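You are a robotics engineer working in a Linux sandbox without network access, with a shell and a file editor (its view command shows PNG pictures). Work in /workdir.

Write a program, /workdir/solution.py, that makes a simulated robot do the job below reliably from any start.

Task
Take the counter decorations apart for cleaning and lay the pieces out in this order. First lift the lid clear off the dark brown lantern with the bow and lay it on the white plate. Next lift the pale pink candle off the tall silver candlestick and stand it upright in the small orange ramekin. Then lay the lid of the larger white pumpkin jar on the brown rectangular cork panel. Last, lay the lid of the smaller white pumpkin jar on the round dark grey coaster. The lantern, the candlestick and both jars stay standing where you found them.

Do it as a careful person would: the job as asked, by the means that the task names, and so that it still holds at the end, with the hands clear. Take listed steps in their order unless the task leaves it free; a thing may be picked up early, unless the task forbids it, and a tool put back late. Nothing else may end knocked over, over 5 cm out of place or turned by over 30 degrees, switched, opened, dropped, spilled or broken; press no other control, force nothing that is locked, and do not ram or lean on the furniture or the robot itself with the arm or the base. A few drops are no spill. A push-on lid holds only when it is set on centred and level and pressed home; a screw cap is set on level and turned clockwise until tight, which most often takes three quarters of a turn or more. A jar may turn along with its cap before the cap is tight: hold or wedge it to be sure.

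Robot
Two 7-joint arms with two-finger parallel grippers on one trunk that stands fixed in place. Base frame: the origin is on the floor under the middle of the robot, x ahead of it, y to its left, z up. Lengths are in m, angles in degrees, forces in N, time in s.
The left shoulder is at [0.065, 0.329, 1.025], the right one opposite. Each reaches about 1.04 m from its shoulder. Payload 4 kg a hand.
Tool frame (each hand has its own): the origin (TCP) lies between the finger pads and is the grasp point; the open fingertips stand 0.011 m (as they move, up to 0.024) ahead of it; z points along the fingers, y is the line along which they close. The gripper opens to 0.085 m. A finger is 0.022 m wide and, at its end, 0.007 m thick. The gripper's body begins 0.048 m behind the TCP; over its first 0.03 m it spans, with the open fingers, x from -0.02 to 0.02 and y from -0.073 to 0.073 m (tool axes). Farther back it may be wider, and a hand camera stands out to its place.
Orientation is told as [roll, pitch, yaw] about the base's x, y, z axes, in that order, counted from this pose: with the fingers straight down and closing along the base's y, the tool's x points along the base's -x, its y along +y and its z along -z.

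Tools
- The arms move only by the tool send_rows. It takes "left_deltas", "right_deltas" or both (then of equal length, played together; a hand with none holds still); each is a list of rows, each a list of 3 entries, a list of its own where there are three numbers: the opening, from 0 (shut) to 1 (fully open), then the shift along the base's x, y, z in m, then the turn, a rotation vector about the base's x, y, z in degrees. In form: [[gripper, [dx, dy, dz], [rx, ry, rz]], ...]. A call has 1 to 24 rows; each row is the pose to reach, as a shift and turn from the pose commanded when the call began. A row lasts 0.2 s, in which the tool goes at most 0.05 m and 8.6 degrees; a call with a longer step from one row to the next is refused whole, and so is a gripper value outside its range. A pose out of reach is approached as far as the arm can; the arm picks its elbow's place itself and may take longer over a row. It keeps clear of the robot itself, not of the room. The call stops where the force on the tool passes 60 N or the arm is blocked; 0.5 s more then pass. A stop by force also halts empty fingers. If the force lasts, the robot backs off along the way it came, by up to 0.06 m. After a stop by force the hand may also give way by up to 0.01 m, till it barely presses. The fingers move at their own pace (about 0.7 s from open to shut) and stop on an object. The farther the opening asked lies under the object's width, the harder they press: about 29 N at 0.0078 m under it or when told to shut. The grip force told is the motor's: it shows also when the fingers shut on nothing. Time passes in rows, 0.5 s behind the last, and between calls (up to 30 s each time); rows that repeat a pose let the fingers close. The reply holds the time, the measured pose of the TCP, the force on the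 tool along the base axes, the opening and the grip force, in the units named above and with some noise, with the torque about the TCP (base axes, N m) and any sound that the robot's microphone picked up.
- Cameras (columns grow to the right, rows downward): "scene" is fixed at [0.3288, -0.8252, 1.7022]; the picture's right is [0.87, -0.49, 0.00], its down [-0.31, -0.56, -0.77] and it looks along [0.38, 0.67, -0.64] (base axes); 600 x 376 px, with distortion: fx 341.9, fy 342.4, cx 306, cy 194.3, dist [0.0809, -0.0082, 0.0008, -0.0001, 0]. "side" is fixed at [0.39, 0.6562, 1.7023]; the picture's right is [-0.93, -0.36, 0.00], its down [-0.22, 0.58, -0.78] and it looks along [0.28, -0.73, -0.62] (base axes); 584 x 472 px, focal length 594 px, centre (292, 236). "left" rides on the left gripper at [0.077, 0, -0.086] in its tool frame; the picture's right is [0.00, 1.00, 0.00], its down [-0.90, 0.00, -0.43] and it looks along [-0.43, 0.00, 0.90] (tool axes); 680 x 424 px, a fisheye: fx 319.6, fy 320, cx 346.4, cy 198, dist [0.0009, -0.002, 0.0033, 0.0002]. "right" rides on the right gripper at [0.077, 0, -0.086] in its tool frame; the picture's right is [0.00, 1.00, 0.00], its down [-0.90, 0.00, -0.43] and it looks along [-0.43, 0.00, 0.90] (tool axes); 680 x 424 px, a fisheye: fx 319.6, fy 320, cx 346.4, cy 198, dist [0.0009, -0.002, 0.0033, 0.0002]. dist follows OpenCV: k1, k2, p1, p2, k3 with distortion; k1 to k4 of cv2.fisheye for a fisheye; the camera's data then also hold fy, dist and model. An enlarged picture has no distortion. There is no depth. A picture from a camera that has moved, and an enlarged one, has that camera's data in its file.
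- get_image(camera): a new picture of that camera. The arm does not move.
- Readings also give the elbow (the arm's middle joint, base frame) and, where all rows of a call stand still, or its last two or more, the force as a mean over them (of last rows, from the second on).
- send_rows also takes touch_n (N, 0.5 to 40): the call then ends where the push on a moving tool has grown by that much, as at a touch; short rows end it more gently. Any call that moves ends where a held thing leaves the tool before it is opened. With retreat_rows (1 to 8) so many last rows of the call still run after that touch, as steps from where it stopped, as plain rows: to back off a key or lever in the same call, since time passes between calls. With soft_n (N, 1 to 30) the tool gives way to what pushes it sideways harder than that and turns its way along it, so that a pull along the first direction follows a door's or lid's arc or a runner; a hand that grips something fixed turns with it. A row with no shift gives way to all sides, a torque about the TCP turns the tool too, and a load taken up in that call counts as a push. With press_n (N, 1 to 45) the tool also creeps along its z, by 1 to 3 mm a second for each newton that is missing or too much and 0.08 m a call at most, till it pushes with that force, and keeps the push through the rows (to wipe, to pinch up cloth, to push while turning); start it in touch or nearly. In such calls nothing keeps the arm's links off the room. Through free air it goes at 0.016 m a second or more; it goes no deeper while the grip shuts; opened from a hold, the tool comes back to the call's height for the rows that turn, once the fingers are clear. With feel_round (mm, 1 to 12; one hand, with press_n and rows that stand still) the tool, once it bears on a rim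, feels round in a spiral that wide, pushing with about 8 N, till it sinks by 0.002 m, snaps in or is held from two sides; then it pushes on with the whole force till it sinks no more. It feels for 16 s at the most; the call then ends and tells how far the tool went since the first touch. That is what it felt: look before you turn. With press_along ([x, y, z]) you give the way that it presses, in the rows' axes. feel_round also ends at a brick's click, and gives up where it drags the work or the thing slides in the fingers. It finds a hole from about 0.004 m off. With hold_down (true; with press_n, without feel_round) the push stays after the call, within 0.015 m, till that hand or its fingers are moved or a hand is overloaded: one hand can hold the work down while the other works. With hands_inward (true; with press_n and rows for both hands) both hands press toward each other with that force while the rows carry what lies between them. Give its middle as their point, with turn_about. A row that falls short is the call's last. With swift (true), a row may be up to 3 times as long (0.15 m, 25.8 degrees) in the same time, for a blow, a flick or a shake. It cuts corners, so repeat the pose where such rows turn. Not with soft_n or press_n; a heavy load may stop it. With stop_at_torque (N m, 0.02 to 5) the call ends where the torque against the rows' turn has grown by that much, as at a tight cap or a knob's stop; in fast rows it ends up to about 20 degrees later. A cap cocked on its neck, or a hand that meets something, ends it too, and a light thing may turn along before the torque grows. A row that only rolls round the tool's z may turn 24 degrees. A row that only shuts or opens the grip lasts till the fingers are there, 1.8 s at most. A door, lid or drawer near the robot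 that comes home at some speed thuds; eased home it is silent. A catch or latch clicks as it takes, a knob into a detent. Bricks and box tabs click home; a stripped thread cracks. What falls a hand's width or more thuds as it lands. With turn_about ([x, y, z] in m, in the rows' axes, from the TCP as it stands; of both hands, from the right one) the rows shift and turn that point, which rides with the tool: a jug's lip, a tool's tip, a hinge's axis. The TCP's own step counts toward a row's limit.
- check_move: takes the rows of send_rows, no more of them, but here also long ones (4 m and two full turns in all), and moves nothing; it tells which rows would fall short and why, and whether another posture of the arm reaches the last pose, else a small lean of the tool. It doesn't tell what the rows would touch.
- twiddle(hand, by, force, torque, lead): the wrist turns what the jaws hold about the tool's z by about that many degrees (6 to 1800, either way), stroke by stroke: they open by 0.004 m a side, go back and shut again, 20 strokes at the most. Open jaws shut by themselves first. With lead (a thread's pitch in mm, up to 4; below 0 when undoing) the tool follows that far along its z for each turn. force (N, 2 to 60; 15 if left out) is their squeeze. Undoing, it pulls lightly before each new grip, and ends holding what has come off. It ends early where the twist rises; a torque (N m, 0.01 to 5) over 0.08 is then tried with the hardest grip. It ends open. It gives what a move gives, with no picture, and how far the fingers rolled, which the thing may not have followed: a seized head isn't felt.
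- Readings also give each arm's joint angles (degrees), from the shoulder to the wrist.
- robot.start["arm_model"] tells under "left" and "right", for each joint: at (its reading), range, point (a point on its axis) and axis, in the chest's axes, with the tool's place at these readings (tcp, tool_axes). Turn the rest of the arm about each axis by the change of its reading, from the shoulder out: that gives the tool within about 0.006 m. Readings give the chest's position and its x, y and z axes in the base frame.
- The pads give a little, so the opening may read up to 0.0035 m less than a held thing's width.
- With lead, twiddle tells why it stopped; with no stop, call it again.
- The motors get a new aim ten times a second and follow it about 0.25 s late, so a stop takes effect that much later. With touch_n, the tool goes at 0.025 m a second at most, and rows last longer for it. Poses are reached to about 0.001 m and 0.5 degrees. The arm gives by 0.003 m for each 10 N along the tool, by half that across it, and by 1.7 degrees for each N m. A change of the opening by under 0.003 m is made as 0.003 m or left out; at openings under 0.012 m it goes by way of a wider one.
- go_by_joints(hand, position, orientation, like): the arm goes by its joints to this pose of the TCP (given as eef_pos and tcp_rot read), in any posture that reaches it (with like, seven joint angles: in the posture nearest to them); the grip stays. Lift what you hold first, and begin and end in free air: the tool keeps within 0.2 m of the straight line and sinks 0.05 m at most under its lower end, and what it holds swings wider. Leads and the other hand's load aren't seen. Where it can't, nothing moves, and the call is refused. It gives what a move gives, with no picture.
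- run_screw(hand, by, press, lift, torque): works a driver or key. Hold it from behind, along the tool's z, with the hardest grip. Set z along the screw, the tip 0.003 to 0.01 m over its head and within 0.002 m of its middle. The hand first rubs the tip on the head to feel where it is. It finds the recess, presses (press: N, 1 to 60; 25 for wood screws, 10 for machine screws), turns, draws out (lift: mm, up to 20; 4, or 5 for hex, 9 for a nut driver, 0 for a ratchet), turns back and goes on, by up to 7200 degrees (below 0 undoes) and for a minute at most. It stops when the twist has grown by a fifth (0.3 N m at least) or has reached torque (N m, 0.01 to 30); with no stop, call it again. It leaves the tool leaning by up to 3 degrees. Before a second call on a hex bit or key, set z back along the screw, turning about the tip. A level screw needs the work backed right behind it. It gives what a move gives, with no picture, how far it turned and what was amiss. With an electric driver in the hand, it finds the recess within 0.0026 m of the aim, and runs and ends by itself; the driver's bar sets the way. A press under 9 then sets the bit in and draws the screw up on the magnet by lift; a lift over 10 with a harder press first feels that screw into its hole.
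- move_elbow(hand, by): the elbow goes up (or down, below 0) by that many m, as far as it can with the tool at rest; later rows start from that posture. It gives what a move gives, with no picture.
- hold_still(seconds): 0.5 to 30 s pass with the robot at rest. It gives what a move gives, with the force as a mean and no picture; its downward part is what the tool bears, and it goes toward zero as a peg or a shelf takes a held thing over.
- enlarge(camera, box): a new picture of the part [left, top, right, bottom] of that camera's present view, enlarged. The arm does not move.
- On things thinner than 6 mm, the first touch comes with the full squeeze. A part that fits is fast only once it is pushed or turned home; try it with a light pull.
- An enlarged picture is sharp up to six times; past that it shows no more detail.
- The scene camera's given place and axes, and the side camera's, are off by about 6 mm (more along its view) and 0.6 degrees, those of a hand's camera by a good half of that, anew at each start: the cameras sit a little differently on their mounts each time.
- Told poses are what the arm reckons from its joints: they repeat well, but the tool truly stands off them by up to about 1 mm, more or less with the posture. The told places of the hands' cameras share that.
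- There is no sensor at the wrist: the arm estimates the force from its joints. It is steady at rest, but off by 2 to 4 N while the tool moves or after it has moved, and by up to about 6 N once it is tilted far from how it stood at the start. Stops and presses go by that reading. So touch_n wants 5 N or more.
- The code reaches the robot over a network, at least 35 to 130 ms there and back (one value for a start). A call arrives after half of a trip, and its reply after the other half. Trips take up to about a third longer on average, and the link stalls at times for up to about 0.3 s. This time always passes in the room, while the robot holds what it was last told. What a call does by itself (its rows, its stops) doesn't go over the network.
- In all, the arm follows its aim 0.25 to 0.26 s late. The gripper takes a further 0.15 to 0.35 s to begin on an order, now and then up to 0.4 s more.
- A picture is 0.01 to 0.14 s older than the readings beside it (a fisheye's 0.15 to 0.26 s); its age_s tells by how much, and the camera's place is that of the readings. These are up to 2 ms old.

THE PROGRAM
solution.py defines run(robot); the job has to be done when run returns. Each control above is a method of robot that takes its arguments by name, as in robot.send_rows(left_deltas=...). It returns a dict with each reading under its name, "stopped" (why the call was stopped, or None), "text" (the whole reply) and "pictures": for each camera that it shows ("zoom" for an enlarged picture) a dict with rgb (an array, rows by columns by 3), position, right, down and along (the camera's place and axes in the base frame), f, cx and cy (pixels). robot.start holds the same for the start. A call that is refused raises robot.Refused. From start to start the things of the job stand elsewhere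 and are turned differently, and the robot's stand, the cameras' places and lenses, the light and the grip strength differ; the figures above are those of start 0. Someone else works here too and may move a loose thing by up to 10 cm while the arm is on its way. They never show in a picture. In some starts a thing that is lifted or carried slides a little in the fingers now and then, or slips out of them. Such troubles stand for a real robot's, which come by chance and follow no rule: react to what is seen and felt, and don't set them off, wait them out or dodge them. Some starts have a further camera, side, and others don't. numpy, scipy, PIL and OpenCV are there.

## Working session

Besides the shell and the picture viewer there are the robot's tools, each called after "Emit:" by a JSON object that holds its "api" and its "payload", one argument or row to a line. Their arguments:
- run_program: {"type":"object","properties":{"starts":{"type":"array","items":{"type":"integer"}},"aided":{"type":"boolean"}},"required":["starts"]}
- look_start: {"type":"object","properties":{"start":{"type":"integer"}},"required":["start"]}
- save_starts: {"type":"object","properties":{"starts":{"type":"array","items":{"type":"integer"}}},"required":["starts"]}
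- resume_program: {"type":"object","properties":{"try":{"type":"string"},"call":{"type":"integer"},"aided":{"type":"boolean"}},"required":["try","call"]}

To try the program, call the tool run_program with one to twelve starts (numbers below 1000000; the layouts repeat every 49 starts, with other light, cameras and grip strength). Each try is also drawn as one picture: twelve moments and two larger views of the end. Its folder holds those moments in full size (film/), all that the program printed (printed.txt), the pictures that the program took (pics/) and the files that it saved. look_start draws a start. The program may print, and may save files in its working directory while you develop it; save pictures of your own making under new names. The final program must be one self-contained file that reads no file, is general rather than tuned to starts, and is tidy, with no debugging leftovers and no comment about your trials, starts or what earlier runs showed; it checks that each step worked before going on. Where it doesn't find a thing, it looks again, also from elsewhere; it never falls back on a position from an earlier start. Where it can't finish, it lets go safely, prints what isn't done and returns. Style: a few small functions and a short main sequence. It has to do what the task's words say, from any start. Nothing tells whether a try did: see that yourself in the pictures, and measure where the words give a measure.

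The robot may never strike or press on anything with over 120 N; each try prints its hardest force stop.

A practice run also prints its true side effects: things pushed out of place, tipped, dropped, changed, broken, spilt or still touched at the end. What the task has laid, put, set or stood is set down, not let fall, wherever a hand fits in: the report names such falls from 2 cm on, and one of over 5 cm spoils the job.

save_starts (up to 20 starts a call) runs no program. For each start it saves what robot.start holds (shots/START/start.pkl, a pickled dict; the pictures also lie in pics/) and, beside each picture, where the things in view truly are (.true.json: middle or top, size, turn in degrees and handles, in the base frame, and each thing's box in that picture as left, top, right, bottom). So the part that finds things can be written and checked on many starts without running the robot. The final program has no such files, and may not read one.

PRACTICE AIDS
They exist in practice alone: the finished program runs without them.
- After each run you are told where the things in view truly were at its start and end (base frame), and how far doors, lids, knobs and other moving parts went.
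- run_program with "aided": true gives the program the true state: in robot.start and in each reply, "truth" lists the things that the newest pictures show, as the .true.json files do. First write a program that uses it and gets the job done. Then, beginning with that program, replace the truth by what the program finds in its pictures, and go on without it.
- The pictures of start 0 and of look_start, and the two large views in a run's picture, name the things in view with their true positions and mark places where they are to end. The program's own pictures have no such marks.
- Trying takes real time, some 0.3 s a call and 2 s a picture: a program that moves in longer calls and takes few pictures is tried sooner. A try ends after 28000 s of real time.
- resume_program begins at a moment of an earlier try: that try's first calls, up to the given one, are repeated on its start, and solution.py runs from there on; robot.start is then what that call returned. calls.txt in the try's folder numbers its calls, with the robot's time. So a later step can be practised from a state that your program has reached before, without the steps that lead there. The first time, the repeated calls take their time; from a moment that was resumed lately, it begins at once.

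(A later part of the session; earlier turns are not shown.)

Emit:
{"api": "run_program", "payload": {
  "starts": [22,27,30,35,53,62,68,69,76,77,78,84],
  "aided": true
}}

```text
start 22: the program ran to its end; ended at 371 s after 140 calls; force stops 0; side effects: none; picture: runs/058_start22/film.png
truly, at the start (base frame, m): lantern lid middle [0.62, 0.15, 1.154], turned -90.0 degrees; side plate middle [0.557, -0.056, 0.925], turned -86.0 degrees; mauve cone candle middle [0.62, 0.32, 1.265], turned -90.0 degrees; orange ramekin middle [0.958, 0.0, 0.938], turned -175.0 degrees; large pumpkin jar lid middle [0.88, -0.18, 1.131], turned -90.0 degrees; blistered cork panel middle [0.62, -0.26, 0.922], turned 0.0 degrees; small pumpkin jar lid middle [0.85, -0.395, 1.111], turned -90.0 degrees; slate coaster middle [0.679, -0.394, 0.918], turned -92.0 degrees; silver candlestick middle [0.62, 0.32, 1.065], turned -90.0 degrees; brown candle lantern middle [0.612, 0.15, 1.057], turned -90.0 degrees; home catalogue middle [0.618, 0.593, 0.991], turned -96.0 degrees; home catalogue middle [0.619, 0.574, 0.952], turned -86.0 degrees; home catalogue middle [0.63, 0.583, 0.979], turned -90.0 degrees; home catalogue middle [0.632, 0.576, 0.967], turned -89.0 degrees; home catalogue middle [0.624, 0.581, 0.937], turned -86.0 degrees; home catalogue middle [0.62, 0.586, 0.923], turned -95.0 degrees
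truly, at the end (base frame, m): lantern lid middle [0.558, -0.056, 0.952], turned -89.0 degrees; side plate middle [0.557, -0.056, 0.925], turned -86.0 degrees; mauve cone candle middle [0.957, 0.008, 0.969], turned -133.0 degrees; orange ramekin middle [0.958, 0.0, 0.938], turned -176.0 degrees; large pumpkin jar lid middle [0.624, -0.258, 0.961], turned -108.0 degrees; blistered cork panel middle [0.62, -0.26, 0.922], turned 0.0 degrees; small pumpkin jar lid middle [0.677, -0.39, 0.953], turned -74.0 degrees; slate coaster middle [0.679, -0.393, 0.918], turned -92.0 degrees; silver candlestick middle [0.62, 0.32, 1.065], turned -90.0 degrees
truly, parts that move: sewing basket lid turns from 0 (shut) to 100 (open) degrees: -0 at the start, -0 to -0 on the way, -0 at the end; baking cabinet top drawer slides from 0 (shut) to 420 (open) mm: 0 at the start, 0 to 0 on the way, 0 at the end; china cupboard right door turns from 0 (shut) to 100 (open) degrees: 0 at the start, 0 to 0 on the way, 0 at the end

start 27: the program ran to its end; ended at 648 s after 263 calls; force stops 0; side effects: none; picture: runs/058_start27/film.png
truly, at the start (base frame, m): lantern lid middle [0.62, 0.2, 1.154], turned -90.0 degrees; side plate middle [0.593, -0.013, 0.925], turned 13.0 degrees; mauve cone candle middle [0.62, 0.37, 1.265], turned -90.0 degrees; orange ramekin middle [0.814, 0.076, 0.938], turned -124.0 degrees; large pumpkin jar lid middle [0.88, -0.13, 1.131], turned -90.0 degrees; blistered cork panel middle [0.62, -0.21, 0.922], turned 0.0 degrees; small pumpkin jar lid middle [0.85, -0.345, 1.111], turned -90.0 degrees; slate coaster middle [0.622, -0.415, 0.918], turned 131.0 degrees; silver candlestick middle [0.62, 0.37, 1.065], turned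 -90.0 degrees; brown candle lantern middle [0.612, 0.2, 1.057], turned -90.0 degrees; sewing basket lid middle [0.629, -0.64, 1.094], turned to -0.0 degrees (shut 0.0, open 100.0); home catalogue middle [0.618, 0.643, 0.991], turned -96.0 degrees; home catalogue middle [0.619, 0.624, 0.952], turned -86.0 degrees; home catalogue middle [0.63, 0.633, 0.979], turned -90.0 degrees; home catalogue middle [0.632, 0.626, 0.967], turned -89.0 degrees; wicker sewing basket middle [0.63, -0.64, 0.997], turned -90.0 degrees
truly, at the end (base frame, m): lantern lid middle [0.593, -0.014, 0.952], turned -89.0 degrees; side plate middle [0.593, -0.013, 0.925], turned 13.0 degrees; mauve cone candle middle [0.814, 0.076, 0.969], turned -125.0 degrees; orange ramekin middle [0.814, 0.076, 0.938], turned -124.0 degrees; large pumpkin jar lid middle [0.622, -0.207, 0.961], turned -113.0 degrees; blistered cork panel middle [0.62, -0.21, 0.922], turned 0.0 degrees; small pumpkin jar lid middle [0.621, -0.405, 0.953], turned -68.0 degrees; slate coaster middle [0.622, -0.415, 0.918], turned 131.0 degrees; silver candlestick middle [0.62, 0.37, 1.065], turned -90.0 degrees
truly, parts that move: sewing basket lid turns from 0 (shut) to 100 (open) degrees: -0 at the start, -0 to -0 on the way, -0 at the end; baking cabinet top drawer slides from 0 (shut) to 420 (open) mm: 0 at the start, 0 to 0 on the way, 0 at the end; china cupboard right door turns from 0 (shut) to 100 (open) degrees: 0 at the start, 0 to 0 on the way, 0 at the end
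Trouble: the candle does not sit well in the fingers.
Trouble: the candle does not sit well in the fingers.
Trouble: there is no room for the left hand.

start 30: the program ran to its end; ended at 378 s after 142 calls; force stops 0; side effects: none; picture: runs/058_start30/film.png
truly, at the start (base frame, m): lantern lid middle [0.62, 0.2, 1.154], turned -90.0 degrees; side plate middle [0.6, -0.02, 0.925], turned -90.0 degrees; mauve cone candle middle [0.62, 0.37, 1.265], turned -90.0 degrees; orange ramekin middle [0.812, 0.266, 0.938], turned -1.0 degrees; large pumpkin jar lid middle [0.88, -0.13, 1.131], turned -90.0 degrees; blistered cork panel middle [0.62, -0.21, 0.922], turned 0.0 degrees; small pumpkin jar lid middle [0.85, -0.345, 1.111], turned -90.0 degrees; slate coaster middle [0.673, -0.42, 0.918], turned -25.0 degrees; silver candlestick middle [0.62, 0.37, 1.065], turned -90.0 degrees; brown candle lantern middle [0.612, 0.2, 1.057], turned -90.0 degrees; sewing basket lid middle [0.629, -0.64, 1.094], turned to -0.0 degrees (shut 0.0, open 100.0); home catalogue middle [0.618, 0.643, 0.991], turned -96.0 degrees; home catalogue middle [0.619, 0.624, 0.952], turned -86.0 degrees; home catalogue middle [0.63, 0.633, 0.979], turned -90.0 degrees; home catalogue middle [0.632, 0.626, 0.967], turned -89.0 degrees; wicker sewing basket middle [0.63, -0.64, 0.997], turned -90.0 degrees
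truly, at the end (base frame, m): lantern lid middle [0.602, -0.018, 0.952], turned -88.0 degrees; side plate middle [0.6, -0.02, 0.925], turned -90.0 degrees; mauve cone candle middle [0.814, 0.264, 0.969], turned -66.0 degrees; orange ramekin middle [0.812, 0.266, 0.938], turned -1.0 degrees; large pumpkin jar lid middle [0.625, -0.207, 0.961], turned -107.0 degrees; blistered cork panel middle [0.62, -0.21, 0.922], turned 0.0 degrees; small pumpkin jar lid middle [0.677, -0.415, 0.953], turned -118.0 degrees; slate coaster middle [0.673, -0.419, 0.918], turned -25.0 degrees; silver candlestick middle [0.62, 0.37, 1.065], turned -90.0 degrees
truly, parts that move: sewing basket lid turns from 0 (shut) to 100 (open) degrees: -0 at the start, -0 to -0 on the way, -0 at the end; baking cabinet top drawer slides from 0 (shut) to 420 (open) mm: 0 at the start, 0 to 0 on the way, 0 at the end; china cupboard right door turns from 0 (shut) to 100 (open) degrees: 0 at the start, 0 to 0 on the way, 0 at the end

start 35: the program ran to its end; ended at 746 s after 303 calls; force stops 0; side effects: none; picture: runs/058_start35/film.png
truly, at the start (base frame, m): lantern lid middle [0.62, 0.2, 1.154], turned -90.0 degrees; side plate middle [0.559, -0.007, 0.925], turned 89.0 degrees; mauve cone candle middle [0.62, 0.37, 1.265], turned -90.0 degrees; orange ramekin middle [0.758, 0.177, 0.938], turned -154.0 degrees; large pumpkin jar lid middle [0.88, -0.13, 1.131], turned -90.0 degrees; blistered cork panel middle [0.6, -0.229, 0.922], turned 174.0 degrees; small pumpkin jar lid middle [0.85, -0.345, 1.111], turned -90.0 degrees; slate coaster middle [0.543, -0.423, 0.918], turned 158.0 degrees; silver candlestick middle [0.62, 0.37, 1.065], turned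 -90.0 degrees; brown candle lantern middle [0.612, 0.2, 1.057], turned -90.0 degrees; sewing basket lid middle [0.629, -0.64, 1.094], turned to -0.0 degrees (shut 0.0, open 100.0); home catalogue middle [0.618, 0.643, 0.991], turned -96.0 degrees; home catalogue middle [0.619, 0.624, 0.952], turned -86.0 degrees; home catalogue middle [0.63, 0.633, 0.979], turned -90.0 degrees; home catalogue middle [0.632, 0.626, 0.967], turned -89.0 degrees; wicker sewing basket middle [0.63, -0.64, 0.997], turned -90.0 degrees
truly, at the end (base frame, m): lantern lid middle [0.558, -0.007, 0.952], turned -89.0 degrees; side plate middle [0.559, -0.007, 0.925], turned 89.0 degrees; mauve cone candle middle [0.761, 0.178, 0.969], turned -55.0 degrees; orange ramekin middle [0.758, 0.177, 0.938], turned -154.0 degrees; large pumpkin jar lid middle [0.6, -0.23, 0.961], turned 69.0 degrees; blistered cork panel middle [0.6, -0.229, 0.922], turned 174.0 degrees; small pumpkin jar lid middle [0.542, -0.418, 0.953], turned -53.0 degrees; slate coaster middle [0.543, -0.422, 0.918], turned 158.0 degrees; silver candlestick middle [0.62, 0.37, 1.065], turned -90.0 degrees
truly, parts that move: sewing basket lid turns from 0 (shut) to 100 (open) degrees: -0 at the start, -0 to -0 on the way, -0 at the end; baking cabinet top drawer slides from 0 (shut) to 420 (open) mm: 0 at the start, 0 to 0 on the way, 0 at the end; china cupboard right door turns from 0 (shut) to 100 (open) degrees: 0 at the start, 0 to 0 on the way, 0 at the end
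Trouble: the left arm fell short: stopped in row 11 (left hand): the held thing left the tool; the commanded pose is now the measured one.
Trouble: the right arm fell short: stopped in row 10 (right hand): the held thing left the tool; the commanded pose is now the measured one.
Trouble: the left arm fell short: stopped in row 1 (right hand): the held thing left the tool; the commanded pose is now the measured one.
Trouble: the right arm fell short: stopped in row 8 (right hand): the held thing left the tool; the commanded pose is now the measured one.

start 53: the program ran to its end; ended at 363 s after 139 calls; force stops 0; side effects: none; picture: runs/058_start53/film.png
truly, at the start (base frame, m): lantern lid middle [0.62, 0.15, 1.154], turned -90.0 degrees; side plate middle [0.554, -0.067, 0.925], turned 4.0 degrees; mauve cone candle middle [0.62, 0.32, 1.265], turned -90.0 degrees; orange ramekin middle [0.789, 0.068, 0.938], turned -156.0 degrees; large pumpkin jar lid middle [0.88, -0.18, 1.131], turned -90.0 degrees; blistered cork panel middle [0.62, -0.26, 0.922], turned 0.0 degrees; small pumpkin jar lid middle [0.85, -0.395, 1.111], turned -90.0 degrees; slate coaster middle [0.595, -0.401, 0.918], turned -45.0 degrees; silver candlestick middle [0.62, 0.32, 1.065], turned -90.0 degrees; brown candle lantern middle [0.612, 0.15, 1.057], turned -90.0 degrees; home catalogue middle [0.618, 0.593, 0.991], turned -96.0 degrees; home catalogue middle [0.619, 0.574, 0.952], turned -86.0 degrees; home catalogue middle [0.63, 0.583, 0.979], turned -90.0 degrees; home catalogue middle [0.632, 0.576, 0.967], turned -89.0 degrees; home catalogue middle [0.624, 0.581, 0.937], turned -86.0 degrees; home catalogue middle [0.62, 0.586, 0.923], turned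 -95.0 degrees
truly, at the end (base frame, m): lantern lid middle [0.556, -0.069, 0.952], turned -90.0 degrees; side plate middle [0.554, -0.067, 0.925], turned 4.0 degrees; mauve cone candle middle [0.786, 0.066, 0.969], turned -71.0 degrees; orange ramekin middle [0.789, 0.068, 0.938], turned -156.0 degrees; large pumpkin jar lid middle [0.622, -0.258, 0.961], turned -107.0 degrees; blistered cork panel middle [0.62, -0.26, 0.922], turned 0.0 degrees; small pumpkin jar lid middle [0.593, -0.394, 0.953], turned -50.0 degrees; slate coaster middle [0.595, -0.401, 0.918], turned -45.0 degrees; silver candlestick middle [0.62, 0.32, 1.065], turned -90.0 degrees
truly, parts that move: sewing basket lid turns from 0 (shut) to 100 (open) degrees: -0 at the start, -0 to -0 on the way, -0 at the end; baking cabinet top drawer slides from 0 (shut) to 420 (open) mm: 0 at the start, 0 to 0 on the way, 0 at the end; china cupboard right door turns from 0 (shut) to 100 (open) degrees: 0 at the start, 0 to 0 on the way, 0 at the end

start 62: the program ran to its end; ended at 378 s after 140 calls; force stops 0; side effects: none; picture: runs/058_start62/film.png
truly, at the start (base frame, m): lantern lid middle [0.67, 0.2, 1.154], turned -90.0 degrees; side plate middle [0.605, -0.011, 0.925], turned -175.0 degrees; mauve cone candle middle [0.67, 0.37, 1.265], turned -90.0 degrees; orange ramekin middle [0.824, 0.219, 0.938], turned 22.0 degrees; large pumpkin jar lid middle [0.93, -0.13, 1.131], turned -90.0 degrees; blistered cork panel middle [0.67, -0.21, 0.922], turned 0.0 degrees; small pumpkin jar lid middle [0.9, -0.345, 1.111], turned -90.0 degrees; slate coaster middle [0.709, -0.357, 0.918], turned 96.0 degrees; silver candlestick middle [0.67, 0.37, 1.065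], turned -90.0 degrees; brown candle lantern middle [0.662, 0.2, 1.057], turned -90.0 degrees; sewing basket lid middle [0.679, -0.64, 1.094], turned to -0.0 degrees (shut 0.0, open 100.0); home catalogue middle [0.668, 0.643, 0.991], turned -96.0 degrees; home catalogue middle [0.669, 0.624, 0.952], turned -86.0 degrees
truly, at the end (base frame, m): lantern lid middle [0.603, -0.011, 0.952], turned -89.0 degrees; side plate middle [0.605, -0.011, 0.925], turned -175.0 degrees; mauve cone candle middle [0.828, 0.216, 0.969], turned -61.0 degrees; orange ramekin middle [0.824, 0.219, 0.938], turned 22.0 degrees; large pumpkin jar lid middle [0.672, -0.209, 0.961], turned -102.0 degrees; blistered cork panel middle [0.67, -0.21, 0.922], turned 0.0 degrees; small pumpkin jar lid middle [0.708, -0.352, 0.953], turned -69.0 degrees; slate coaster middle [0.709, -0.356, 0.918], turned 96.0 degrees
truly, parts that move: sewing basket lid turns from 0 (shut) to 100 (open) degrees: -0 at the start, -0 to -0 on the way, -0 at the end; baking cabinet top drawer slides from 0 (shut) to 420 (open) mm: 0 at the start, 0 to 0 on the way, 0 at the end; china cupboard right door turns from 0 (shut) to 100 (open) degrees: 0 at the start, 0 to 0 on the way, 0 at the end

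start 68: the program ran to its end; ended at 4520 s after 1211 calls; force stops 0; side effects: pumpkin jar lid on the floor; glove was pushed out of place; pumpkin jar lid was dropped, not set down; picture: runs/058_start68/film.png
truly, at the start (base frame, m): lantern lid middle [0.62, 0.15, 1.154], turned -90.0 degrees; side plate middle [0.558, -0.083, 0.925], turned -2.0 degrees; mauve cone candle middle [0.62, 0.32, 1.265], turned -90.0 degrees; orange ramekin middle [0.811, 0.136, 0.938], turned 52.0 degrees; large pumpkin jar lid middle [0.88, -0.18, 1.131], turned -90.0 degrees; blistered cork panel middle [0.62, -0.26, 0.922], turned 0.0 degrees; small pumpkin jar lid middle [0.85, -0.395, 1.111], turned -90.0 degrees; slate coaster middle [0.543, -0.436, 0.918], turned 81.0 degrees; silver candlestick middle [0.62, 0.32, 1.065], turned -90.0 degrees; brown candle lantern middle [0.612, 0.15, 1.057], turned -90.0 degrees; home catalogue middle [0.618, 0.593, 0.991], turned -96.0 degrees; home catalogue middle [0.619, 0.574, 0.952], turned -86.0 degrees; home catalogue middle [0.63, 0.583, 0.979], turned -90.0 degrees; home catalogue middle [0.632, 0.576, 0.967], turned -89.0 degrees; home catalogue middle [0.624, 0.581, 0.937], turned -86.0 degrees; home catalogue middle [0.62, 0.586, 0.923], turned -95.0 degrees
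truly, at the end (base frame, m): lantern lid middle [0.554, -0.075, 0.952], turned -93.0 degrees; side plate middle [0.558, -0.083, 0.925], turned -2.0 degrees; mauve cone candle middle [0.812, 0.135, 0.969], turned -64.0 degrees; orange ramekin middle [0.811, 0.136, 0.938], turned 52.0 degrees; large pumpkin jar lid middle [0.358, -0.425, 0.033], turned -110.0 degrees; blistered cork panel middle [0.62, -0.26, 0.922], turned 0.0 degrees; small pumpkin jar lid middle [0.85, -0.395, 1.111], turned -90.0 degrees; slate coaster middle [0.543, -0.436, 0.918], turned 81.0 degrees; silver candlestick middle [0.62, 0.32, 1.065], turned -90.0 degrees
truly, parts that move: sewing basket lid turns from 0 (shut) to 100 (open) degrees: -0 at the start, -0 to -0 on the way, -0 at the end; baking cabinet top drawer slides from 0 (shut) to 420 (open) mm: 0 at the start, 0 to 0 on the way, 0 at the end; china cupboard right door turns from 0 (shut) to 100 (open) degrees: 0 at the start, 0 to 0 on the way, 0 at the end
Trouble: the right arm fell short: stopped in row 6 (right hand): the held thing left the tool; the commanded pose is now the measured one.
Trouble: the large lid is not to be seen.
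Trouble: the large lid is not to be seen.
Trouble: the large lid is not to be seen.
Trouble: the large lid is not to be seen.
Trouble: the large lid is not to be seen.
Trouble: the large lid is not to be seen.
Trouble: the large lid is not to be seen.
Trouble: the large lid is not to be seen.
Trouble: the large lid is not to be seen.
Not done: the large lid has not been laid out on the cork panel.
Not done: the small lid has not been laid out on the coaster.

start 69: the program ran to its end; ended at 422 s after 174 calls; force stops 0; side effects: none; picture: runs/058_start69/film.png
truly, at the start (base frame, m): lantern lid middle [0.62, 0.2, 1.154], turned -90.0 degrees; side plate middle [0.595, -0.009, 0.925], turned 91.0 degrees; mauve cone candle middle [0.62, 0.37, 1.265], turned -90.0 degrees; orange ramekin middle [0.816, 0.101, 0.938], turned 97.0 degrees; large pumpkin jar lid middle [0.88, -0.13, 1.131], turned -90.0 degrees; blistered cork panel middle [0.536, -0.302, 0.922], turned 82.0 degrees; small pumpkin jar lid middle [0.85, -0.345, 1.111], turned -90.0 degrees; slate coaster middle [0.679, -0.337, 0.918], turned 83.0 degrees; silver candlestick middle [0.62, 0.37, 1.065], turned -90.0 degrees; brown candle lantern middle [0.612, 0.2, 1.057], turned -90.0 degrees; sewing basket lid middle [0.629, -0.64, 1.094], turned to -0.0 degrees (shut 0.0, open 100.0); home catalogue middle [0.618, 0.643, 0.991], turned -96.0 degrees; home catalogue middle [0.619, 0.624, 0.952], turned -86.0 degrees; home catalogue middle [0.63, 0.633, 0.979], turned -90.0 degrees; home catalogue middle [0.632, 0.626, 0.967], turned -89.0 degrees; wicker sewing basket middle [0.63, -0.64, 0.997], turned -90.0 degrees
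truly, at the end (base frame, m): lantern lid middle [0.597, -0.01, 0.952], turned -90.0 degrees; side plate middle [0.595, -0.009, 0.925], turned 91.0 degrees; mauve cone candle middle [0.818, 0.101, 0.969], turned -108.0 degrees; orange ramekin middle [0.816, 0.101, 0.938], turned 97.0 degrees; large pumpkin jar lid middle [0.54, -0.303, 0.961], turned -130.0 degrees; blistered cork panel middle [0.536, -0.302, 0.922], turned 82.0 degrees; small pumpkin jar lid middle [0.675, -0.327, 0.953], turned -50.0 degrees; slate coaster middle [0.679, -0.337, 0.918], turned 83.0 degrees; silver candlestick middle [0.62, 0.37, 1.065], turned -90.0 degrees
truly, parts that move: sewing basket lid turns from 0 (shut) to 100 (open) degrees: -0 at the start, -0 to -0 on the way, -0 at the end; baking cabinet top drawer slides from 0 (shut) to 420 (open) mm: 0 at the start, 0 to 0 on the way, 0 at the end; china cupboard right door turns from 0 (shut) to 100 (open) degrees: 0 at the start, 0 to 0 on the way, 0 at the end
Trouble: the left arm fell short: stopped in row 6 (left hand): the held thing left the tool; the commanded pose is now the measured one.

start 76: the program ran to its end; ended at 361 s after 139 calls; force stops 0; side effects: none; picture: runs/058_start76/film.png
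truly, at the start (base frame, m): lantern lid middle [0.62, 0.2, 1.154], turned -90.0 degrees; side plate middle [0.593, -0.013, 0.925], turned 13.0 degrees; mauve cone candle middle [0.62, 0.37, 1.265], turned -90.0 degrees; orange ramekin middle [0.814, 0.076, 0.938], turned -124.0 degrees; large pumpkin jar lid middle [0.88, -0.13, 1.131], turned -90.0 degrees; blistered cork panel middle [0.62, -0.21, 0.922], turned 0.0 degrees; small pumpkin jar lid middle [0.85, -0.345, 1.111], turned -90.0 degrees; slate coaster middle [0.622, -0.415, 0.918], turned 131.0 degrees; silver candlestick middle [0.62, 0.37, 1.065], turned -90.0 degrees; brown candle lantern middle [0.612, 0.2, 1.057], turned -90.0 degrees; sewing basket lid middle [0.629, -0.64, 1.094], turned to -0.0 degrees (shut 0.0, open 100.0); home catalogue middle [0.618, 0.643, 0.991], turned -96.0 degrees; home catalogue middle [0.619, 0.624, 0.952], turned -86.0 degrees; home catalogue middle [0.63, 0.633, 0.979], turned -90.0 degrees; home catalogue middle [0.632, 0.626, 0.967], turned -89.0 degrees; wicker sewing basket middle [0.63, -0.64, 0.997], turned -90.0 degrees
truly, at the end (base frame, m): lantern lid middle [0.591, -0.013, 0.952], turned -88.0 degrees; side plate middle [0.593, -0.013, 0.925], turned 13.0 degrees; mauve cone candle middle [0.815, 0.075, 0.969], turned -117.0 degrees; orange ramekin middle [0.814, 0.076, 0.938], turned -124.0 degrees; large pumpkin jar lid middle [0.622, -0.21, 0.961], turned -111.0 degrees; blistered cork panel middle [0.62, -0.21, 0.922], turned 0.0 degrees; small pumpkin jar lid middle [0.623, -0.407, 0.953], turned -75.0 degrees; slate coaster middle [0.622, -0.415, 0.918], turned 131.0 degrees; silver candlestick middle [0.62, 0.37, 1.065], turned -90.0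 degrees
truly, parts that move: sewing basket lid turns from 0 (shut) to 100 (open) degrees: -0 at the start, -0 to -0 on the way, -0 at the end; baking cabinet top drawer slides from 0 (shut) to 420 (open) mm: 0 at the start, 0 to 0 on the way, 0 at the end; china cupboard right door turns from 0 (shut) to 100 (open) degrees: 0 at the start, 0 to 0 on the way, 0 at the end

start 77: the program ran to its end; ended at 371 s after 141 calls; force stops 0; side effects: none; picture: runs/058_start77/film.png
truly, at the start (base frame, m): lantern lid middle [0.62, 0.2, 1.154], turned -90.0 degrees; side plate middle [0.624, 0.003, 0.925], turned 174.0 degrees; mauve cone candle middle [0.62, 0.37, 1.265], turned -90.0 degrees; orange ramekin middle [0.845, 0.135, 0.938], turned -6.0 degrees; large pumpkin jar lid middle [0.88, -0.13, 1.131], turned -90.0 degrees; blistered cork panel middle [0.602, -0.225, 0.922], turned -18.0 degrees; small pumpkin jar lid middle [0.85, -0.345, 1.111], turned -90.0 degrees; slate coaster middle [0.584, -0.418, 0.918], turned 129.0 degrees; silver candlestick middle [0.62, 0.37, 1.065], turned -90.0 degrees; brown candle lantern middle [0.612, 0.2, 1.057], turned -90.0 degrees; sewing basket lid middle [0.629, -0.64, 1.094], turned to -0.0 degrees (shut 0.0, open 100.0); home catalogue middle [0.618, 0.643, 0.991], turned -96.0 degrees; home catalogue middle [0.619, 0.624, 0.952], turned -86.0 degrees; home catalogue middle [0.63, 0.633, 0.979], turned -90.0 degrees; home catalogue middle [0.632, 0.626, 0.967], turned -89.0 degrees; wicker sewing basket middle [0.63, -0.64, 0.997], turned -90.0 degrees
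truly, at the end (base frame, m): lantern lid middle [0.623, 0.003, 0.952], turned -90.0 degrees; side plate middle [0.624, 0.003, 0.925], turned 174.0 degrees; mauve cone candle middle [0.842, 0.136, 0.969], turned -105.0 degrees; orange ramekin middle [0.845, 0.135, 0.938], turned -6.0 degrees; large pumpkin jar lid middle [0.606, -0.22, 0.961], turned -115.0 degrees; blistered cork panel middle [0.602, -0.225, 0.922], turned -18.0 degrees; small pumpkin jar lid middle [0.583, -0.41, 0.953], turned -67.0 degrees; slate coaster middle [0.584, -0.417, 0.918], turned 129.0 degrees; silver candlestick middle [0.62, 0.37, 1.065], turned -90.0 degrees
truly, parts that move: sewing basket lid turns from 0 (shut) to 100 (open) degrees: -0 at the start, -0 to -0 on the way, -0 at the end; baking cabinet top drawer slides from 0 (shut) to 420 (open) mm: 0 at the start, 0 to 0 on the way, 0 at the end; china cupboard right door turns from 0 (shut) to 100 (open) degrees: 0 at the start, 0 to 0 on the way, 0 at the end

start 78: the program ran to its end; ended at 540 s after 220 calls; force stops 0; side effects: lantern lid was dropped, not set down; lantern lid was let fall 6 cm into its place; picture: runs/058_start78/film.png
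truly, at the start (base frame, m): lantern lid middle [0.62, 0.2, 1.154], turned -90.0 degrees; side plate middle [0.6, -0.02, 0.925], turned -90.0 degrees; mauve cone candle middle [0.62, 0.37, 1.265], turned -90.0 degrees; orange ramekin middle [0.799, 0.268, 0.938], turned -20.0 degrees; large pumpkin jar lid middle [0.88, -0.13, 1.131], turned -90.0 degrees; blistered cork panel middle [0.62, -0.21, 0.922], turned 0.0 degrees; small pumpkin jar lid middle [0.85, -0.345, 1.111], turned -90.0 degrees; slate coaster middle [0.598, -0.405, 0.918], turned -29.0 degrees; silver candlestick middle [0.62, 0.37, 1.065], turned -90.0 degrees; brown candle lantern middle [0.612, 0.2, 1.057], turned -90.0 degrees; sewing basket lid middle [0.629, -0.64, 1.094], turned to -0.0 degrees (shut 0.0, open 100.0); home catalogue middle [0.618, 0.643, 0.991], turned -96.0 degrees; home catalogue middle [0.619, 0.624, 0.952], turned -86.0 degrees; home catalogue middle [0.63, 0.633, 0.979], turned -90.0 degrees; home catalogue middle [0.632, 0.626, 0.967], turned -89.0 degrees; wicker sewing basket middle [0.63, -0.64, 0.997], turned -90.0 degrees
truly, at the end (base frame, m): lantern lid middle [0.604, -0.024, 0.952], turned -91.0 degrees; side plate middle [0.6, -0.02, 0.925], turned -90.0 degrees; mauve cone candle middle [0.8, 0.263, 0.969], turned -63.0 degrees; orange ramekin middle [0.799, 0.268, 0.938], turned -21.0 degrees; large pumpkin jar lid middle [0.624, -0.214, 0.961], turned -113.0 degrees; blistered cork panel middle [0.62, -0.21, 0.922], turned 0.0 degrees; small pumpkin jar lid middle [0.607, -0.401, 0.953], turned -66.0 degrees; slate coaster middle [0.598, -0.405, 0.918], turned -29.0 degrees; silver candlestick middle [0.62, 0.37, 1.065], turned -90.0 degrees
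truly, parts that move: sewing basket lid turns from 0 (shut) to 100 (open) degrees: -0 at the start, -0 to -0 on the way, -0 at the end; baking cabinet top drawer slides from 0 (shut) to 420 (open) mm: 0 at the start, 0 to 0 on the way, 0 at the end; china cupboard right door turns from 0 (shut) to 100 (open) degrees: 0 at the start, 0 to 0 on the way, 0 at the end
Trouble: the left arm fell short: stopped in row 13 (left hand): the held thing left the tool; the commanded pose is now the measured one.
Trouble: the candle does not sit well in the fingers.
Trouble: the left arm fell short: stopped in row 1 (right hand): the held thing left the tool; the commanded pose is now the measured one.

start 84: the program ran to its end; ended at 352 s after 139 calls; force stops 0; side effects: none; picture: runs/058_start84/film.png
truly, at the start (base frame, m): lantern lid middle [0.62, 0.2, 1.154], turned -90.0 degrees; side plate middle [0.559, -0.007, 0.925], turned 89.0 degrees; mauve cone candle middle [0.62, 0.37, 1.265], turned -90.0 degrees; orange ramekin middle [0.758, 0.177, 0.938], turned -154.0 degrees; large pumpkin jar lid middle [0.88, -0.13, 1.131], turned -90.0 degrees; blistered cork panel middle [0.6, -0.229, 0.922], turned 174.0 degrees; small pumpkin jar lid middle [0.85, -0.345, 1.111], turned -90.0 degrees; slate coaster middle [0.543, -0.423, 0.918], turned 158.0 degrees; silver candlestick middle [0.62, 0.37, 1.065], turned -90.0 degrees; brown candle lantern middle [0.612, 0.2, 1.057], turned -90.0 degrees; sewing basket lid middle [0.629, -0.64, 1.094], turned to -0.0 degrees (shut 0.0, open 100.0); home catalogue middle [0.618, 0.643, 0.991], turned -96.0 degrees; home catalogue middle [0.619, 0.624, 0.952], turned -86.0 degrees; home catalogue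 middle [0.63, 0.633, 0.979], turned -90.0 degrees; home catalogue middle [0.632, 0.626, 0.967], turned -89.0 degrees; wicker sewing basket middle [0.63, -0.64, 0.997], turned -90.0 degrees
truly, at the end (base frame, m): lantern lid middle [0.559, -0.007, 0.952], turned -89.0 degrees; side plate middle [0.559, -0.007, 0.925], turned 89.0 degrees; mauve cone candle middle [0.757, 0.177, 0.969], turned -57.0 degrees; orange ramekin middle [0.758, 0.177, 0.938], turned -154.0 degrees; large pumpkin jar lid middle [0.604, -0.225, 0.961], turned -118.0 degrees; blistered cork panel middle [0.6, -0.229, 0.922], turned 174.0 degrees; small pumpkin jar lid middle [0.541, -0.417, 0.953], turned -55.0 degrees; slate coaster middle [0.543, -0.423, 0.918], turned 158.0 degrees; silver candlestick middle [0.62, 0.37, 1.065], turned -90.0 degrees
truly, parts that move: sewing basket lid turns from 0 (shut) to 100 (open) degrees: -0 at the start, -0 to -0 on the way, -0 at the end; baking cabinet top drawer slides from 0 (shut) to 420 (open) mm: 0 at the start, 0 to 0 on the way, 0 at the end; china cupboard right door turns from 0 (shut) to 100 (open) degrees: 0 at the start, 0 to 0 on the way, 0 at the end
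```

```bash
cd /workdir/dev; ls; cat mk.sh; cat lg.sh; wc -l r_*.py; ls /workdir
```

```text
a.txt
a0.txt
a1.txt
b.txt
base.py
cab.py
cal5.pkl
calib.pkl
clean.py
data.py
e1.py
e2.py
e3.py
f3a.txt
f3b.txt
fa.txt
fake.py
fake2.py
fake3.py
fake4.py
fake5.py
fake6.py
fake7.py
fake8.py
fake9.py
fake_all.txt
fb.txt
feas.py
flog_0.txt
flog_1.txt
flog_10.txt
flog_11.txt
flog_12.txt
flog_13.txt
flog_14.txt
flog_15.txt
flog_16.txt
flog_17.txt
flog_18.txt
flog_19.txt
flog_2.txt
flog_20.txt
flog_21.txt
flog_22.txt
flog_23.txt
flog_24.txt
flog_25.txt
flog_26.txt
flog_27.txt
flog_28.txt
flog_29.txt
flog_3.txt
flog_30.txt
flog_31.txt
flog_32.txt
flog_33.txt
flog_34.txt
flog_35.txt
flog_4.txt
flog_5.txt
flog_6.txt
flog_7.txt
flog_8.txt
flog_9.txt
geo.py
kin.py
lg.sh
log.txt
m1.png
m2.png
m3.png
mk.sh
mkres.py
mont.py
mounts.pkl
o.png
o0.png
o1.png
p_aid.py
p_head.py
p_job0.py
p_move.py
probe2.pkl
q_head.py
q_see.py
r_aid.py
r_head.py
r_job.py
r_move.py
r_see.py
st.py
t1.py
t10.py
t11.py
t12.py
t13.py
t14.py
t15.py
t2.py
t3.py
t4.py
t5.py
t6.py
t7.py
t8.py
t9.py
tab.py
tab.txt
tab2.py
u1.py
u2.py
u3.py
u4.py
u5.py
u6.py
u7.py
u8.py
v1
v1.py
v2
v2.py
v3
v4
v5
v6
v7
v7_candle
v8
vis.py
w0.py
w1.py
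w10.py
w11.py
w2.py
w20.py
w21.py
w22.py
w23.py
w24.py
w25.py
w26.py
w27.py
w28.py
w29.py
w3.py
w30.py
w31.py
w32.py
w33.py
w34.py
w4.py
w40.py
w41.py
w42.py
w43.py
w5.py
w50.py
w51.py
w52.py
w53.py
w54.py
w55.py
w56.py
w6.py
w7.py
w8.py
w9.py
x_a.py
x_all.py
x_b.py
x_c.py
x_drop.py
x_last.py
x_putback.py
#!/bin/bash
cd /workdir/dev
python3 - "$@" <<'P'
import sys
s='\n\n'.join(open(f).read().rstrip('\n')+'\n' for f in ('r_head.py','r_see.py','r_move.py','r_job.py'))
open('clean.py','w').write(s)
open('/workdir/solution.py','w').write(s+''.join(open(f).read() for f in sys.argv[1:]))
P
#!/bin/bash
# condensed log: drop survey finds
grep -v -E 'find .*\[[0-9]+, [0-9]+, [0-9]+, [0-9]+, [0-9]+, [0-9]+\]' /workdir/runs/$1/log.txt | sed -E 's/ +/ /g' | cut -c1-${2:-200}
   85 r_aid.py
  176 r_head.py
  408 r_job.py
  191 r_move.py
  169 r_see.py
 1029 total
dev
pics
runs
shots
solution.py
start0
```

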